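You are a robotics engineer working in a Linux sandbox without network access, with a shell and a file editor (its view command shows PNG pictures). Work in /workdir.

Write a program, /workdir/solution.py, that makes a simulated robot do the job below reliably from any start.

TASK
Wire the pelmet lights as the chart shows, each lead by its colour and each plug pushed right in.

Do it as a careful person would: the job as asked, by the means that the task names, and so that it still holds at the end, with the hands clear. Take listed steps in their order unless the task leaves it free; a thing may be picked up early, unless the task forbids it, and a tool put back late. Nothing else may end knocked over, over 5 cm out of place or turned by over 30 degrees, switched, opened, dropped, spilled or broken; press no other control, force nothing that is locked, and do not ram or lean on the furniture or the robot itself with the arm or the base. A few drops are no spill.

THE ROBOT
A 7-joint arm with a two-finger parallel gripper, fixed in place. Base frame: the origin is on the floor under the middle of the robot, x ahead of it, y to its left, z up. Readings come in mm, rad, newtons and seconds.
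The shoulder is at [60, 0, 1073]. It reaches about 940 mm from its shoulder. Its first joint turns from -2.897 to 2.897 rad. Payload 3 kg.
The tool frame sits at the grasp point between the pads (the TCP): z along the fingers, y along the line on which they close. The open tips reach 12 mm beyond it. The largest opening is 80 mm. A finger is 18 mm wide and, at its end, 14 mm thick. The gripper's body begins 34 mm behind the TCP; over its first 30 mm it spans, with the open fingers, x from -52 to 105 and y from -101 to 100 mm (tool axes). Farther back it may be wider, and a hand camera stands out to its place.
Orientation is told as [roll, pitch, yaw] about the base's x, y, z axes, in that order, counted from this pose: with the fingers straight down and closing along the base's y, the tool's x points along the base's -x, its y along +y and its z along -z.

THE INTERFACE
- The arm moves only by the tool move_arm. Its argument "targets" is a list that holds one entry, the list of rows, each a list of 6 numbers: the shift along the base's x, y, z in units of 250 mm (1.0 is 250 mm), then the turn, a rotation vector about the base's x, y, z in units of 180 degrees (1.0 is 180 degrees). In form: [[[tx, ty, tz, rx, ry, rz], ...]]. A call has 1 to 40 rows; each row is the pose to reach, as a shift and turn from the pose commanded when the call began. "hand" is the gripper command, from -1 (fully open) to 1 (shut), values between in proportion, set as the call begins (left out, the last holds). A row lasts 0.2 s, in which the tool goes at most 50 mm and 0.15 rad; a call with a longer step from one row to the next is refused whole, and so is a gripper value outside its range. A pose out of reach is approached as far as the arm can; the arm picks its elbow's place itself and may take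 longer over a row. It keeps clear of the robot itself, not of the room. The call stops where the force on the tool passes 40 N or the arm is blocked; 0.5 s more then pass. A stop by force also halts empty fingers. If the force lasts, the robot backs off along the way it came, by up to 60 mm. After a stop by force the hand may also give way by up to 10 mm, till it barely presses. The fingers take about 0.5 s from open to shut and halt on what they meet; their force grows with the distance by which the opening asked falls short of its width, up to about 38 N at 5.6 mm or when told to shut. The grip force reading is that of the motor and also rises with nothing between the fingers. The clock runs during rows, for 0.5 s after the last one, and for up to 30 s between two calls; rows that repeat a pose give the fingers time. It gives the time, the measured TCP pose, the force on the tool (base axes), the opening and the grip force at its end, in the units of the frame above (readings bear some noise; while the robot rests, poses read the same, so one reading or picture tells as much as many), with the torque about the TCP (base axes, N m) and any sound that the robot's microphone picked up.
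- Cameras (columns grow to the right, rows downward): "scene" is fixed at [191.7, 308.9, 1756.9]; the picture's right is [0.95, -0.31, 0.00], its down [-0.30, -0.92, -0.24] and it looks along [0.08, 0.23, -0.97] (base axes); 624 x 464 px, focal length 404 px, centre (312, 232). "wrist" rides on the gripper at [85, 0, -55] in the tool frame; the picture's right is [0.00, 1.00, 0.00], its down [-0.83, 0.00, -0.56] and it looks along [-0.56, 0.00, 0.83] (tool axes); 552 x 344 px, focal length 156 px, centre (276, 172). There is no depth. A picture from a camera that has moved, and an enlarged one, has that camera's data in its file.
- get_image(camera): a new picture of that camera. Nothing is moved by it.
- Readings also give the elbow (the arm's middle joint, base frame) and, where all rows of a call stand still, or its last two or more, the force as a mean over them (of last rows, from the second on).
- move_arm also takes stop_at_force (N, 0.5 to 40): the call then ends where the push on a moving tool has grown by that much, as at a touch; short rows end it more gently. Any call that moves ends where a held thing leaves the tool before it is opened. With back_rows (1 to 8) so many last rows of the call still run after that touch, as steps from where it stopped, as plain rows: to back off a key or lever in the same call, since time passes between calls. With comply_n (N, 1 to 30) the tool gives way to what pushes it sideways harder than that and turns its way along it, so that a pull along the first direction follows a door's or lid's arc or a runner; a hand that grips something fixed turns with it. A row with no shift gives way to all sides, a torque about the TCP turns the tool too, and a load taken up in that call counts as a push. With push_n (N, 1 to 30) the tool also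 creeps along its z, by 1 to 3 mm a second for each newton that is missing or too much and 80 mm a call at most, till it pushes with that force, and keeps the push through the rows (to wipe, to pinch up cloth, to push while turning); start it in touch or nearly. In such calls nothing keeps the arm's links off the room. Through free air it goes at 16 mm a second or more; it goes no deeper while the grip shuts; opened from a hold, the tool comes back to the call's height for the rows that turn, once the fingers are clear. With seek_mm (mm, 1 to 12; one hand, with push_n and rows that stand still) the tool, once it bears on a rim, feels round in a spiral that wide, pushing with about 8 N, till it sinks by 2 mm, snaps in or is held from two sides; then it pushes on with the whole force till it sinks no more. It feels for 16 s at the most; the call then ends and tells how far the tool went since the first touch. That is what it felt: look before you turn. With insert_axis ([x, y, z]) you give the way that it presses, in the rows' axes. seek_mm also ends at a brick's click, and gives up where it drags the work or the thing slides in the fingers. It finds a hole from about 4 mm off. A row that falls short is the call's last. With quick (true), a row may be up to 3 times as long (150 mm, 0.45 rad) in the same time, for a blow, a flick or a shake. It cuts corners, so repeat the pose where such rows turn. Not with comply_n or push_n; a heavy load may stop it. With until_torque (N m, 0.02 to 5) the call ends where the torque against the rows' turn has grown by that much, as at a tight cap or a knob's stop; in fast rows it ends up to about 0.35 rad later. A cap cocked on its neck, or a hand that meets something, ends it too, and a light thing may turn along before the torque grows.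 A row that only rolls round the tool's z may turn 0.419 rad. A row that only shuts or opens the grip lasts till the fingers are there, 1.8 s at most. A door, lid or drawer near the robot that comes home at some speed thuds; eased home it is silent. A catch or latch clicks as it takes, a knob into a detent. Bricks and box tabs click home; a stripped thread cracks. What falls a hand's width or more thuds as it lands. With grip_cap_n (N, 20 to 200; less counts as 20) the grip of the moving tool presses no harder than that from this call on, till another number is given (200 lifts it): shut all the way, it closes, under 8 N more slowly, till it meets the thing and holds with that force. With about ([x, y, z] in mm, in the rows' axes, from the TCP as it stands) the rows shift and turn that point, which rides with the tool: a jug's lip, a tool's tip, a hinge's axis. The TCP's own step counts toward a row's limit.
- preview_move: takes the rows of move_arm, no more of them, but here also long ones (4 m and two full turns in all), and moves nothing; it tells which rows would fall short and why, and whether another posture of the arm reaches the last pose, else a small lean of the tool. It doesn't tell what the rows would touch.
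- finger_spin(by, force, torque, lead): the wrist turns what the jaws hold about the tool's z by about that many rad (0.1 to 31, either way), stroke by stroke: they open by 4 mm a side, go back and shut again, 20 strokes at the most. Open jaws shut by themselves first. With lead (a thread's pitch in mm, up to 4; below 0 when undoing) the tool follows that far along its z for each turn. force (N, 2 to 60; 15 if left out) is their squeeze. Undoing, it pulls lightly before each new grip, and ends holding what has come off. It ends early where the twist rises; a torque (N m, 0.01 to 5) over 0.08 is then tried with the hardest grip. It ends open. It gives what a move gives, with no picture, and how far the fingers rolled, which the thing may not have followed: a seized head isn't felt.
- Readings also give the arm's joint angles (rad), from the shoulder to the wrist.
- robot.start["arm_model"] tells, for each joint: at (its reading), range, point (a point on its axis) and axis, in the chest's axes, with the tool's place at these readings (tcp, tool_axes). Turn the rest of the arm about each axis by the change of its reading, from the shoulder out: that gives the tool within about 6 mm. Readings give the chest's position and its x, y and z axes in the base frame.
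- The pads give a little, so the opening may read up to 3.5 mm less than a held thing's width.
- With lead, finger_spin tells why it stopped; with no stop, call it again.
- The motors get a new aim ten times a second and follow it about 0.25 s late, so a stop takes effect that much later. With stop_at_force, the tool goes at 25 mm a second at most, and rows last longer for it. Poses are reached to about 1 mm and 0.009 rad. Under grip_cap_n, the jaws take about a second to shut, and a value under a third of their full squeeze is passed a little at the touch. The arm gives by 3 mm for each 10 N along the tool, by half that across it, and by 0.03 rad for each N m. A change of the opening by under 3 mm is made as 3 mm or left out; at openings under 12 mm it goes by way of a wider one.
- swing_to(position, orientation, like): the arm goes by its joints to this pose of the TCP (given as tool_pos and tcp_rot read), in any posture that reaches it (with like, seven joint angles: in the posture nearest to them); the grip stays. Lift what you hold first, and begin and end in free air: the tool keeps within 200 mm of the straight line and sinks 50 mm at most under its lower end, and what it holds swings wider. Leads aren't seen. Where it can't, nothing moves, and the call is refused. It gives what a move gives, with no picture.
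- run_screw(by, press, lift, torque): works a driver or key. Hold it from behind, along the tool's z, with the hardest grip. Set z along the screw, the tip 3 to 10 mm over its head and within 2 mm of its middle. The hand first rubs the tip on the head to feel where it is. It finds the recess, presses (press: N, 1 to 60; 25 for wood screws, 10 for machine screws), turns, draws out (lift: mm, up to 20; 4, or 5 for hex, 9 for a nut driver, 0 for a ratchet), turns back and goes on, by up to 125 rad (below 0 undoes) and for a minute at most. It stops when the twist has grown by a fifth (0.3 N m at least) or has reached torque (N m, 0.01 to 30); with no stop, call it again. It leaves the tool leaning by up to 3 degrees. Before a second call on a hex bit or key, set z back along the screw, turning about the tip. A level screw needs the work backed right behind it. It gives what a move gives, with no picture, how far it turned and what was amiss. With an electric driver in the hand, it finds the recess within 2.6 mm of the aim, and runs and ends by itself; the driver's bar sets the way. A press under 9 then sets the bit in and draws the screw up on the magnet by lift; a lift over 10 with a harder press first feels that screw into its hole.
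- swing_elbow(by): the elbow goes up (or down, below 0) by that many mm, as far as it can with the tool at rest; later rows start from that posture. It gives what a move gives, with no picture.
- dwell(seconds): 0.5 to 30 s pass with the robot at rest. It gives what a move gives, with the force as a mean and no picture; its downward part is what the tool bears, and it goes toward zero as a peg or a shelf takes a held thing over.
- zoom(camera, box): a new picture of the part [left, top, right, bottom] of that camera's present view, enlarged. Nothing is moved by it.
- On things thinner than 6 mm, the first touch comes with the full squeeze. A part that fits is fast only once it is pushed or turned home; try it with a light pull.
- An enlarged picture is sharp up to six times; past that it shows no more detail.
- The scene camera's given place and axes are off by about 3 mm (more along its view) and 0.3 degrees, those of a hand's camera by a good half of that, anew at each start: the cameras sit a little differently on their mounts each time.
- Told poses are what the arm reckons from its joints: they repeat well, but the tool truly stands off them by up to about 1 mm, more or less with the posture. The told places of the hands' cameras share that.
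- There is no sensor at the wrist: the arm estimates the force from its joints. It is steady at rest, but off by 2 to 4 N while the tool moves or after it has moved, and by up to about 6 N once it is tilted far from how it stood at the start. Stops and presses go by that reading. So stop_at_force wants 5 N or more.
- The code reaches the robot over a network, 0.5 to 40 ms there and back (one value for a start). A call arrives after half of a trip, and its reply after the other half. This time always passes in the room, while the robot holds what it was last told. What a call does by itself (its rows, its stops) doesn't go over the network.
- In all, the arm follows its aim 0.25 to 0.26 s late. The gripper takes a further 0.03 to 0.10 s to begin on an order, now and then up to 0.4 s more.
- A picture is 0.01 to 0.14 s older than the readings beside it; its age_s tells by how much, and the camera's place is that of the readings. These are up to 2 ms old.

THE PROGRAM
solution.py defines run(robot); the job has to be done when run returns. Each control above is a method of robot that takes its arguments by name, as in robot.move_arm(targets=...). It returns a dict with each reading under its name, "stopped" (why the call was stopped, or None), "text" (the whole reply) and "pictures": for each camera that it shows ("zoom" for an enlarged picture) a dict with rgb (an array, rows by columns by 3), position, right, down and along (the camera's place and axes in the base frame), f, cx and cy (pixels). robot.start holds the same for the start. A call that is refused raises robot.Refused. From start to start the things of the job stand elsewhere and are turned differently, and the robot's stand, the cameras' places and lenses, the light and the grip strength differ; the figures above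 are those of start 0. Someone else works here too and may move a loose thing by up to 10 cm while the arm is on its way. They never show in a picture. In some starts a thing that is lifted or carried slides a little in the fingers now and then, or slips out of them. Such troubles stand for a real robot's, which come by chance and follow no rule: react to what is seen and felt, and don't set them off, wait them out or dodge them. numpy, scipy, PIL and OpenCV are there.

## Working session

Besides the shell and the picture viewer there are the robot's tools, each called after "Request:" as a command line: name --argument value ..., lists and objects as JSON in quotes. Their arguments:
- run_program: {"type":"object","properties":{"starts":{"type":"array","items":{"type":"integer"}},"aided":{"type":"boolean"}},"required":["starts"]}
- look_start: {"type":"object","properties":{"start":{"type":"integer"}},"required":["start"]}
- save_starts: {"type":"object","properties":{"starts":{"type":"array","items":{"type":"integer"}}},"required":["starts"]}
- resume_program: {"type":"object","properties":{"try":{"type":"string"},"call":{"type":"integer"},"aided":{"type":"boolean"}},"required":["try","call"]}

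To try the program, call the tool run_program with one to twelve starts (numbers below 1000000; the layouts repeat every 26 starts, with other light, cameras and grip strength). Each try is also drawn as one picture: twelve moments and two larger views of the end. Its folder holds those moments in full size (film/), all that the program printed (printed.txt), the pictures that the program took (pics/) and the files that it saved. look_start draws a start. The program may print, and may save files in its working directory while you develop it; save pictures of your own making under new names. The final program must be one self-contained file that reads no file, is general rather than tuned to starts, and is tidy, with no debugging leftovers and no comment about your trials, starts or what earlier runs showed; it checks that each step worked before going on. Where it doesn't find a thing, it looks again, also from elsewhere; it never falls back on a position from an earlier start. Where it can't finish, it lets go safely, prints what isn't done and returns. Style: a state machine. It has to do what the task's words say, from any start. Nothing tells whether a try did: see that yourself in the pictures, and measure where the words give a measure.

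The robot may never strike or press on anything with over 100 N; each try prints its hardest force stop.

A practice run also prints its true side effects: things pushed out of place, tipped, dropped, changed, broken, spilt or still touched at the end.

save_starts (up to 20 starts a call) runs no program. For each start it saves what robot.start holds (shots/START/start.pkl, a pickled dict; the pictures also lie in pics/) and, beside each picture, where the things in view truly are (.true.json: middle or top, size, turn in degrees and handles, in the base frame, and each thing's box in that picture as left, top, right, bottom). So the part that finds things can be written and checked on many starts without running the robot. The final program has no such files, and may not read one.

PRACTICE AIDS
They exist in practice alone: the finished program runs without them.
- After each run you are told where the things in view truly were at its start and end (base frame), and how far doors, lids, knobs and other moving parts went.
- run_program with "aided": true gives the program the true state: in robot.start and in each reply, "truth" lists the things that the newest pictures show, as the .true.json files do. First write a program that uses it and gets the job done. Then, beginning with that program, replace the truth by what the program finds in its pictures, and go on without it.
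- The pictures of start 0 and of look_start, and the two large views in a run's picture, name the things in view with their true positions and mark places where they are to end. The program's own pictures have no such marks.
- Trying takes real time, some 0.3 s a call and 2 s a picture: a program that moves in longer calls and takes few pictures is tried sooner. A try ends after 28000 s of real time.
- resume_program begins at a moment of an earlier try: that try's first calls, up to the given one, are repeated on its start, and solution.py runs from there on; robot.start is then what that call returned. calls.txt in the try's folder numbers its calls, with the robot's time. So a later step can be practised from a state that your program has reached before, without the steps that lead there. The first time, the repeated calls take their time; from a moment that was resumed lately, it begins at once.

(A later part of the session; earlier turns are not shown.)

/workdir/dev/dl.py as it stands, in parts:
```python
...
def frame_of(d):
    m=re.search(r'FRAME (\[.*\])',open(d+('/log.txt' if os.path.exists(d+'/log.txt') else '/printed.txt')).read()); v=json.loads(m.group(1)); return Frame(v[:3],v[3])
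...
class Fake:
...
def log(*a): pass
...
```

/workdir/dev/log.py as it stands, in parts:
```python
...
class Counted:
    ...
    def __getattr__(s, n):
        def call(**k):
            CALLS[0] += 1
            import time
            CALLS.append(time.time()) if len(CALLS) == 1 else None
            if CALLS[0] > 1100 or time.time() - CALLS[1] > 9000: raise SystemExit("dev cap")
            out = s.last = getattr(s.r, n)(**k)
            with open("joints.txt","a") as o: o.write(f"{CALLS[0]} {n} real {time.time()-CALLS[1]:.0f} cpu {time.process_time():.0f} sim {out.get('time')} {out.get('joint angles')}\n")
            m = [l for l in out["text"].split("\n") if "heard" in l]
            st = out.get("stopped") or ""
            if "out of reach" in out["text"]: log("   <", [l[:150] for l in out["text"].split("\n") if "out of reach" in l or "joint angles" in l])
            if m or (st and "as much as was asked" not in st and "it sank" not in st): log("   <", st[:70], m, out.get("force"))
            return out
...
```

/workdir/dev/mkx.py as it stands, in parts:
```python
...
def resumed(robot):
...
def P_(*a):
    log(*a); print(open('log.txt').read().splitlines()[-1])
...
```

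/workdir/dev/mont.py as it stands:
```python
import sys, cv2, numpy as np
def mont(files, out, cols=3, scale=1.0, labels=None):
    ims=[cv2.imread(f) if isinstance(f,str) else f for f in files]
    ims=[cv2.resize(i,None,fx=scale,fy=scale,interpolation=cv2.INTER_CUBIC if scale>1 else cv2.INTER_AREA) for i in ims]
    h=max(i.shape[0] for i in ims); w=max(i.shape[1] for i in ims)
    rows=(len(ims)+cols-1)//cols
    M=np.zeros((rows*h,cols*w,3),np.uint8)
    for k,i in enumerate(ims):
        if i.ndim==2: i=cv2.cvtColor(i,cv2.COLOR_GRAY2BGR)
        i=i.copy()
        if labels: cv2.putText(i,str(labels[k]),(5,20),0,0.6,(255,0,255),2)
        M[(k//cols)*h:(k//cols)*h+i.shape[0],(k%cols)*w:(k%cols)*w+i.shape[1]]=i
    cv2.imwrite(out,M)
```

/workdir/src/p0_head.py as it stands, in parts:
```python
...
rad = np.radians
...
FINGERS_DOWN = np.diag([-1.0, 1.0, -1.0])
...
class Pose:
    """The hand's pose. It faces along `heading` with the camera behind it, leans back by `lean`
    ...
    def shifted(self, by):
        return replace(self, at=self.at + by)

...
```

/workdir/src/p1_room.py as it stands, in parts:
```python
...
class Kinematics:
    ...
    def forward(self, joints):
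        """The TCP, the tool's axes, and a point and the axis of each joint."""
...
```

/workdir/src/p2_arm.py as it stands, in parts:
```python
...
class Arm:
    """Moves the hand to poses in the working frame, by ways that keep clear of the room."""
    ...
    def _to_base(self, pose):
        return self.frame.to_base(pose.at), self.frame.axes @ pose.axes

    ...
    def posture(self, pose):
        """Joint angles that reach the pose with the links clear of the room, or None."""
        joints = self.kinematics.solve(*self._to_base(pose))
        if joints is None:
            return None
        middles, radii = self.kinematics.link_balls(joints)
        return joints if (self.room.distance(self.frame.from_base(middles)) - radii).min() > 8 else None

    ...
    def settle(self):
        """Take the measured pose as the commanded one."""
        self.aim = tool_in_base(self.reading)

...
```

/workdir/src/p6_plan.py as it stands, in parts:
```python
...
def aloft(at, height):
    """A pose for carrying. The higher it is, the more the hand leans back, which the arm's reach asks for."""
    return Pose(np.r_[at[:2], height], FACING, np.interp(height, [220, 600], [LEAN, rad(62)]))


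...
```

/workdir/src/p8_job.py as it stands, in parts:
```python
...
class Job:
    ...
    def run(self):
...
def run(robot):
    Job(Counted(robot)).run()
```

```bash
cd /workdir && cat > dev/tflip.py <<'E'
import glob,re,json,numpy as np
for d in sorted(glob.glob('/workdir/runs/02[79]_start*')+glob.glob('/workdir/runs/03[01]_start*')):
    try: L=[l for l in open(d+'/joints.txt')]
    except: continue
    J={}
    for l in L:
        m=re.search(r'(\[.*\])',l)
        if m: J[int(l.split()[0])]=np.array(json.loads(m[1]))
    ks=sorted(J); out=[]; run=[]
    for k in ks+[None]:
        if k is not None and (J[k][5]<0.08 or abs(J[k][4])>2.3): run.append(k)
        elif run:
            out.append(f"{run[0]}-{run[-1]}:j6 {min(J[r][5] for r in run):.2f} j5 {max(abs(J[r][4]) for r in run):.1f}"); run=[]
    print(d.split('/')[-1],' | '.join(out), ' j1max %.1f'%max(abs(j[0]) for j in J.values()))
E
python3 dev/tflip.py
```

```text
027_start10 4-4:j6 -0.11 j5 0.1 | 39-49:j6 -0.14 j5 0.3 | 91-94:j6 -0.04 j5 0.5 | 149-150:j6 0.07 j5 0.1 | 175-181:j6 -0.51 j5 1.0  j1max 2.6
027_start11 4-4:j6 -0.16 j5 0.1 | 24-30:j6 -0.12 j5 0.9 | 126-130:j6 0.02 j5 0.2 | 187-193:j6 -0.48 j5 0.6 | 305-305:j6 0.07 j5 1.4 | 325-325:j6 -0.04 j5 0.1 | 338-347:j6 -0.01 j5 0.1 | 375-385:j6 -0.24 j5 1.0 | 400-401:j6 -0.01 j5 0.6 | 405-415:j6 -0.17 j5 0.2  j1max 2.9
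027_start16 5-5:j6 0.01 j5 1.6 | 24-30:j6 -0.30 j5 0.1 | 70-73:j6 0.01 j5 2.1 | 98-98:j6 0.07 j5 0.5 | 231-241:j6 -0.31 j5 1.4 | 260-263:j6 0.04 j5 1.5 | 280-280:j6 -0.02 j5 0.0 | 307-313:j6 -0.09 j5 0.5 | 330-334:j6 -0.36 j5 1.2  j1max 2.2
027_start17 4-4:j6 -0.11 j5 0.2 | 39-49:j6 -0.16 j5 0.3 | 88-92:j6 0.01 j5 0.8 | 190-196:j6 -0.14 j5 1.1 | 271-275:j6 -0.42 j5 2.3 | 290-291:j6 0.07 j5 0.4 | 472-472:j6 0.07 j5 1.9 | 533-536:j6 0.01 j5 0.5  j1max 2.3
027_start2 5-5:j6 -0.10 j5 0.8 | 135-145:j6 -0.10 j5 1.2 | 186-186:j6 0.08 j5 0.2 | 296-305:j6 -0.09 j5 1.5 | 341-342:j6 0.05 j5 0.1 | 347-352:j6 0.00 j5 1.0  j1max 2.3
027_start21 4-4:j6 -0.05 j5 0.4 | 290-300:j6 -0.11 j5 0.3 | 374-383:j6 0.01 j5 0.5  j1max 2.3
027_start22 3-3:j6 -0.12 j5 0.6 | 38-48:j6 -0.14 j5 0.8 | 66-69:j6 -0.21 j5 0.3 | 98-107:j6 -0.09 j5 0.5 | 115-122:j6 -0.07 j5 0.2 | 127-129:j6 0.03 j5 0.7 | 164-164:j6 0.04 j5 0.1 | 185-194:j6 -0.10 j5 0.3 | 218-228:j6 -0.07 j5 0.7 | 242-243:j6 0.05 j5 0.1 | 247-248:j6 -0.01 j5 0.5 | 253-253:j6 0.06 j5 1.1 | 299-301:j6 0.03 j5 0.0 | 484-486:j6 0.06 j5 1.4  j1max 1.9
027_start6 4-4:j6 0.00 j5 1.3 | 157-167:j6 -0.19 j5 0.7 | 220-229:j6 -0.07 j5 0.5 | 253-263:j6 -0.33 j5 0.1 | 272-278:j6 -0.01 j5 0.1 | 340-340:j6 0.02 j5 0.1  j1max 2.2
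029_start11   j1max 1.4
030_start0 4-4:j6 -0.11 j5 0.1 | 39-46:j6 -0.15 j5 0.3 | 48-48:j6 0.07 j5 0.2 | 87-87:j6 0.07 j5 0.4 | 93-96:j6 0.01 j5 0.9 | 147-157:j6 -0.15 j5 0.9 | 287-287:j6 -0.07 j5 0.7 | 317-325:j6 -0.46 j5 0.2 | 339-339:j6 -0.16 j5 0.1  j1max 2.6
030_start12 4-4:j6 -0.04 j5 0.7 | 73-77:j6 -0.04 j5 0.4 | 138-144:j6 -0.07 j5 0.1 | 155-157:j6 -0.03 j5 0.5 | 160-161:j6 0.07 j5 0.5 | 165-169:j6 -0.01 j5 0.2 | 325-325:j6 0.06 j5 0.5  j1max 2.5
030_start13 4-4:j6 -0.11 j5 0.3 | 156-166:j6 -0.22 j5 0.2 | 293-303:j6 -0.23 j5 0.4 | 342-348:j6 -0.27 j5 1.1 | 391-393:j6 0.04 j5 0.7  j1max 2.6
030_start14 14-14:j6 0.02 j5 0.6 | 62-64:j6 0.04 j5 0.9 | 66-67:j6 0.04 j5 0.7 | 200-204:j6 -0.03 j5 0.5 | 242-250:j6 -0.06 j5 0.4 | 309-319:j6 -0.06 j5 0.3 | 358-364:j6 -0.25 j5 0.2 | 415-424:j6 -0.00 j5 1.0  j1max 2.9
030_start18 5-5:j6 -0.12 j5 0.3 | 60-70:j6 -0.17 j5 0.4 | 79-85:j6 -0.13 j5 0.6 | 125-135:j6 -0.14 j5 0.3 | 297-303:j6 -0.13 j5 0.1  j1max 2.5
030_start19 73-77:j6 -0.03 j5 0.1 | 88-98:j6 -0.18 j5 0.5 | 119-128:j6 -0.08 j5 0.8 | 259-269:j6 -0.28 j5 0.4 | 470-473:j6 -0.36 j5 1.0  j1max 2.7
030_start20 5-5:j6 -0.04 j5 0.7 | 172-173:j6 0.05 j5 0.3 | 248-252:j6 -0.06 j5 0.3 | 366-372:j6 -0.05 j5 0.7 | 376-383:j6 -0.02 j5 0.2 | 478-478:j6 0.06 j5 0.5  j1max 2.8
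030_start23 4-4:j6 -0.16 j5 1.3 | 43-51:j6 -0.13 j5 0.5 | 80-90:j6 -0.28 j5 0.9 | 157-163:j6 -0.07 j5 0.2 | 167-177:j6 -0.16 j5 0.9 | 201-201:j6 -0.11 j5 0.3 | 223-227:j6 -0.01 j5 0.1 | 231-238:j6 0.02 j5 1.0 | 254-258:j6 -0.30 j5 1.3 | 418-423:j6 0.05 j5 1.3  j1max 2.9
030_start4 5-5:j6 -0.11 j5 0.6 | 70-80:j6 -0.15 j5 0.1 | 122-131:j6 -0.04 j5 0.8 | 265-267:j6 0.04 j5 0.3 | 323-329:j6 -0.44 j5 0.3  j1max 2.5
030_start7 4-4:j6 -0.11 j5 0.2 | 25-34:j6 -0.05 j5 0.6 | 68-69:j6 0.06 j5 0.8 | 143-147:j6 -0.14 j5 0.4 | 152-154:j6 -0.14 j5 0.3 | 159-161:j6 -0.15 j5 0.3 | 166-168:j6 -0.15 j5 0.4 | 173-176:j6 -0.36 j5 0.3 | 233-237:j6 -0.14 j5 0.6 | 388-388:j6 0.04 j5 0.7 | 468-471:j6 -0.05 j5 0.4 | 501-513:j6 -0.13 j5 0.6 | 525-528:j6 -0.14 j5 0.2 | 555-558:j6 -0.14 j5 0.2 | 651-655:j6 -0.03 j5 0.6  j1max 2.6
030_start8 8-8:j6 -0.18 j5 1.0 | 27-38:j6 -0.22 j5 0.8 | 62-69:j6 -0.24 j5 0.7 | 307-317:j6 -0.28 j5 0.6  j1max 2.9
030_start9 4-4:j6 -0.11 j5 0.0 | 60-67:j6 -0.14 j5 0.3 | 69-69:j6 0.07 j5 0.2 | 85-85:j6 0.01 j5 0.0 | 123-133:j6 -0.17 j5 1.1 | 151-151:j6 0.08 j5 0.4 | 171-178:j6 -0.26 j5 0.2 | 237-237:j6 0.07 j5 1.8 | 461-466:j6 0.00 j5 0.5  j1max 2.6
031_start109 4-4:j6 -0.03 j5 1.6 | 28-34:j6 -0.10 j5 1.1 | 45-49:j6 -0.17 j5 1.3 | 90-271:j6 -0.58 j5 2.9  j1max 2.3
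031_start140 4-4:j6 -0.10 j5 0.0 | 39-49:j6 -0.14 j5 0.3 | 121-123:j6 0.07 j5 1.1 | 202-208:j6 -0.50 j5 1.3  j1max 2.6
031_start167 4-4:j6 -0.02 j5 1.5 | 23-29:j6 -0.12 j5 1.0 | 237-247:j6 -0.24 j5 0.9 | 288-297:j6 -0.06 j5 1.2 | 321-321:j6 0.07 j5 1.4 | 341-347:j6 -0.14 j5 0.3 | 355-358:j6 0.00 j5 0.4  j1max 2.9
031_start198 4-4:j6 -0.11 j5 1.4 | 23-29:j6 -0.35 j5 1.1 | 110-116:j6 -0.47 j5 0.7 | 240-250:j6 -0.24 j5 0.8 | 342-351:j6 -0.04 j5 1.3 | 375-385:j6 -0.29 j5 0.4 | 417-417:j6 -0.37 j5 0.9 | 437-437:j6 -0.33 j5 0.7  j1max 2.4
031_start225 4-4:j6 -0.12 j5 0.3 | 39-49:j6 -0.15 j5 0.4 | 89-99:j6 -0.06 j5 0.7 | 108-114:j6 -0.05 j5 0.1 | 188-198:j6 -0.14 j5 1.1 | 338-347:j6 -0.00 j5 0.7  j1max 2.7
031_start255 4-4:j6 -0.05 j5 0.4 | 191-195:j6 -0.08 j5 0.2 | 216-216:j6 0.02 j5 0.3 | 224-230:j6 -0.02 j5 0.9 | 318-326:j6 0.00 j5 0.8  j1max 2.5
031_start27 4-4:j6 -0.11 j5 0.7 | 39-49:j6 -0.15 j5 0.8 | 66-66:j6 0.05 j5 0.4 | 89-93:j6 -0.10 j5 0.7 | 156-165:j6 -0.02 j5 0.5 | 194-203:j6 -0.03 j5 0.8 | 221-221:j6 0.03 j5 0.2 | 242-264:j6 -0.57 j5 2.9 | 302-305:j6 -0.05 j5 2.2 | 333-338:j6 -0.06 j5 2.2 | 341-346:j6 -0.07 j5 2.3 | 436-438:j6 0.02 j5 0.9 | 453-457:j6 -0.01 j5 0.6 | 501-501:j6 0.05 j5 1.4  j1max 2.9
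031_start282 3-3:j6 -0.12 j5 0.7 | 38-48:j6 -0.15 j5 0.6 | 85-85:j6 0.07 j5 0.8 | 88-88:j6 0.02 j5 0.1 | 93-98:j6 0.06 j5 1.5 | 124-134:j6 -0.08 j5 0.5 | 153-153:j6 0.02 j5 0.6 | 177-181:j6 -0.05 j5 0.6 | 250-258:j6 -0.20 j5 0.1 | 309-309:j6 0.08 j5 1.0  j1max 1.8
031_start310 4-4:j6 -0.10 j5 0.5 | 28-30:j6 0.02 j5 0.7 | 60-60:j6 0.08 j5 1.0 | 90-100:j6 -0.09 j5 0.1 | 119-119:j6 0.02 j5 0.6 | 156-166:j6 -0.17 j5 0.1 | 183-195:j6 -0.14 j5 0.7 | 241-245:j6 -0.19 j5 0.1 | 254-256:j6 0.04 j5 1.0 | 347-351:j6 -0.05 j5 1.2  j1max 2.2
031_start337 5-5:j6 0.01 j5 1.8 | 32-212:j6 -0.58 j5 2.9  j1max 1.9
031_start54 4-4:j6 -0.12 j5 0.2 | 117-123:j6 -0.44 j5 1.4 | 166-166:j6 0.05 j5 0.8 | 197-207:j6 -0.14 j5 0.4 | 275-281:j6 -0.14 j5 0.7  j1max 2.5
031_start81 14-14:j6 0.04 j5 1.1 | 41-51:j6 -0.24 j5 0.7 | 70-70:j6 0.08 j5 0.2 | 78-78:j6 0.07 j5 1.2 | 109-119:j6 -0.15 j5 0.4 | 161-163:j6 0.00 j5 2.0 | 193-196:j6 -0.04 j5 0.3 | 313-319:j6 0.03 j5 0.1 | 534-536:j6 -0.19 j5 0.6 | 562-566:j6 -0.29 j5 0.8  j1max 2.4
```

```bash
cd /workdir && cat dev/mkx.py; echo ------; cat dev/e1.py; echo -----; cat dev/ed.py; cat build.sh; sed -n 247,252p runs/031_start27/calls.txt; sed -n 30,37p runs/031_start337/joints.txt | cut -d' ' -f1,2,9-
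```

```text
# usage: mkx.py run_start exp.py  -> builds solution.py for a resumed experiment
exec(open('/workdir/dev/dl.py').read())
d='/workdir/runs/'+sys.argv[1]
j=json.load(open(d+'/pics/000_wrist.json'))
i=int(d.split('start')[-1])
S=pickle.load(open(f'/workdir/shots/{i}/start.pkl','rb'))
P={k:(np.array(v).tolist() if k!='rgb' else None) for k,v in S['pictures']['wrist'].items()}
P2={k:(np.array(v).tolist() if k!='rgb' else None) for k,v in S['pictures']['scene'].items()}
st={k:S[k] for k in ('arm_model','chest position','tool_pos','tcp_rot','opening')}
F=frame_of(d)
head=f'''
ST={json.loads(json.dumps(st,default=lambda a:np.array(a).tolist()))!r}
PW={P!r}
PS={P2!r}
def resumed(robot):
    r=Counted(robot); now=robot.start
    pw={{k:np.array(v) for k,v in PW.items()}}; pw['rgb']=np.zeros((344,552,3),np.uint8)
    ps={{k:np.array(v) for k,v in PS.items()}}; ps['rgb']=np.zeros((464,624,3),np.uint8)
    r.start=dict(ST,pictures={{'wrist':pw,'scene':ps}})
    job=Job(r); a=job.arm
    a.frame=Frame({F.origin.tolist()},{F.yaw}); a.camera_errors['wrist']=np.array({cam_of(d).tolist()})
    a.reading=r.dwell(seconds=0.5); a.settle(); a.opening=0 if a.reading['opening']<16 else a.reading['opening']
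    job.chart=['blue','black','black','red','blue','yellow','red','yellow']
    return job
def P_(*a):
    log(*a); print(open('log.txt').read().splitlines()[-1])
def tr(a,label=''):
    a.robot.zoom(camera='wrist',box=[200,100,350,200]); m=a.measured
    axes=m.axes@Pose(0,0.0,LEAN).axes.T
    for t in a.robot.last.get('truth',[]):
        if t['name'].endswith(' plug') and np.linalg.norm(a.frame.from_base(t['centre'])-m.at)<40:
            P_(label,'hand',m,'plug',a.frame.from_base(t['centre']),'inhand',(a.frame.from_base(t['centre'])-m.at)@axes,'tilt',t['tilt'],t.get('foot_top_z'),'F',np.array(a.reading['force'])@a.frame.axes,'T',np.array(a.reading['torque'])@a.frame.axes*1000)
'''
open('/workdir/dev/_x.py','w').write(head+open(sys.argv[2]).read())
os.system('/workdir/build.sh dev/log.py dev/_x.py')
------

def run(robot):
    job=resumed(robot); a=job.arm
    for k in (5,7): job.plugs_in[k]=seated_plug(k,'yellow')
    job.pressed_home={5,7}; job.after_trouble=job.survey
    a.wary=True
    P_('at',a.pose,a.reading['opening'],a.reading['force'])
    try:
        a.glide(a.pose.shifted(-45*Y+8*Z), a.pose.shifted(-45*Y+75*Z), aloft(np.array([100,-170]),280), aloft(np.array([100,-170]),600))
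    except Trouble as t: P_('stop',t,a.pose,a.reading['force'])
    a.look(camera='wrist')
    state=job.recover
    for n in range(7):
        P_('state',state.__name__,a.pose,a.reading['force'])
        try: state=state()
        except Trouble as t:
            P_('TROUBLE',t); state=job.recover
        if state==job.choose or state==job.press_home: break
    print(open('log.txt').read())
-----
def sub(f,a,b,cnt=1):
    f='/workdir/src/'+f if not f.startswith('/') else f
    s=open(f).read(); assert a in s,(f,a); open(f,'w').write(s.replace(a,b,cnt))
def between(f,a,b,new):
    f='/workdir/src/'+f
    s=open(f).read(); i=s.index(a); j=s.index(b,i) if b else len(s); open(f,'w').write(s[:i]+new+s[j:])
#!/bin/bash
# usage: build.sh [more files to append]
cd /workdir; cat src/p[0-9]*.py "$@" > solution.py
python3 -m py_compile solution.py && wc -l solution.py
247 712.3 s move_arm
248 713.6 s move_arm
249 728.0 s move_arm
250 736.0 s move_arm
251 736.8 s move_arm
252 737.5 s move_arm
30 move_arm [0.876, 0.473, 0.26, 2.421, 1.012, 0.374, -2.414]
31 move_arm [0.88, 0.449, 0.257, 2.431, 0.998, 0.386, -2.395]
32 move_arm [1.77, 0.6, -0.56, 2.293, 2.698, -0.014, -1.888]
33 move_arm [1.901, 0.688, -0.625, 2.325, 2.48, 0.063, -1.559]
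34 move_arm [1.899, 0.688, -0.625, 2.323, 2.482, 0.059, -1.555]
35 move_arm [1.883, 0.567, -0.62, 2.358, 2.412, -0.017, -1.546]
36 move_arm [0.763, 0.236, 0.475, 2.197, 2.84, -0.569, -2.592]
37 move_arm [1.061, 0.251, 0.188, 2.314, 2.477, -0.372, -1.977]
```

Request:
save_starts --starts '[27,167]'

```text
shots/27: start.pkl, pics/000_scene.true.json, pics/000_wrist.true.json
shots/167: start.pkl, pics/000_scene.true.json, pics/000_wrist.true.json
```

```bash
cd /workdir && cat > dev/e1.py <<'E'

def sw(a,pose,like=True):
    (at, axes), joints = a._to_base(pose), a.posture(pose)
    turn = Rotation.from_matrix(axes @ FINGERS_DOWN).as_euler("xyz")
    try:
        k=dict(like=joints.tolist()) if like else {}
        a.reading = a.robot.swing_to(position=at.tolist(), orientation=turn.tolist(), **k); a.settle()
        P_('swung',pose,a.reading['joint angles'],a.reading['stopped'],a.reading['text'][:300]); return True
    except a.robot.Refused as e:
        P_('refused',pose,joints,str(e)[:400]); return False

def run(robot):
    job=resumed(robot); a=job.arm
    P_('at',a.pose,a.reading['joint angles'])
    p=a.pose
    for q in (p, replace(p,lean=rad(15)), replace(p,lean=0.0), p.shifted(60*Y), replace(p.shifted(60*Y),lean=0.0), aloft(np.array([0,-150]),380)):
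        if sw(a,q): break
E
python3 dev/mkx.py 031_start27 dev/e1.py
```

```text
1795 solution.py
```

Request:
resume_program --try "031_start27" --call 249

```text
start 27: the program ran to its end; ended at 729 s after 7 calls; force stops 0; side effects: pl red lead a is still touched; picture: runs/034_start27/film.png
truly, at the start (base frame, mm): black lead middle [691.0, 159.0, 743.0]; black plug middle [548.0, 230.0, 747.0], turned -98.0 degrees; black plug middle [575.0, 268.0, 747.0], turned 57.0 degrees; red lead middle [304.0, 315.0, 743.0]; red plug middle [439.0, 231.0, 747.0], turned 78.0 degrees; red plug middle [458.0, 273.0, 747.0], turned -112.0 degrees; blue lead middle [622.0, 88.0, 743.0]; blue plug middle [480.0, 161.0, 747.0], turned -134.0 degrees; blue plug middle [507.0, 198.0, 747.0], turned -120.0 degrees; yellow lead middle [395.0, 414.0, 743.0]; yellow plug middle [498.0, 292.0, 747.0], turned -134.0 degrees; yellow plug middle [528.0, 326.0, 747.0], turned 71.0 degrees; wiring chart middle [731.0, 483.0, 1013.0], turned -45.0 degrees
truly, at the end (base frame, mm): black lead middle [400.0, 330.0, 760.0]; black plug middle [484.0, 463.0, 790.0], turned 29.0 degrees; black plug middle [548.0, 399.0, 790.0], turned 36.0 degrees; red lead middle [297.0, 288.0, 832.0]; red plug middle [368.0, 327.0, 1014.0], turned -131.0 degrees; red plug middle [458.0, 274.0, 748.0], turned 67.0 degrees; blue lead middle [417.0, 361.0, 779.0]; blue plug middle [378.0, 569.0, 789.0], turned -139.0 degrees; blue plug middle [613.0, 334.0, 790.0], turned 104.0 degrees; yellow lead middle [628.0, 115.0, 759.0]; yellow plug middle [816.0, 130.0, 790.0], turned -58.0 degrees; yellow plug middle [646.0, 301.0, 790.0], turned 29.0 degrees; wiring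 chart middle [731.0, 483.0, 1013.0], turned -45.0 degrees
[1] at (-146.8,-199.7,280.0 h90 l31 r0) [1.332, -0.124, -0.428, 2.299, 2.876, -0.428, -2.817]
[2] refused (-146.8,-199.7,280.0 h90 l31 r0) [0.8, -0.4, 0.0, 2.9, -0.1, 0.2, 0.1] it found no way there; nothing moved
[3] refused (-146.8,-199.7,280.0 h90 l15 r0) [0.8, -0.4, 0.0, 2.7, -0.0, 0.6, 0.0] it found no way there; nothing moved
[4] refused (-146.8,-199.7,280.0 h90 l0 r0) [0.8, -0.3, -0.0, 2.5, 0.0, 0.9, 0.0] it found no way there; nothing moved
[5] refused (-146.8,-139.7,280.0 h90 l31 r0) [0.8, -0.2, 0.0, 2.7, -0.1, 0.1, 0.1] it found no way there; nothing moved
[6] refused (-146.8,-139.7,280.0 h90 l0 r0) [0.8, -0.1, 0.0, 2.3, 0.0, 0.9, 0.0] it found no way there; nothing moved
[7] refused (0.0,-150.0,380.0 h90 l41 r0) [0.6, -0.4, -0.0, 2.6, 0.5, 0.3, -0.7] it found no way there; nothing moved
```

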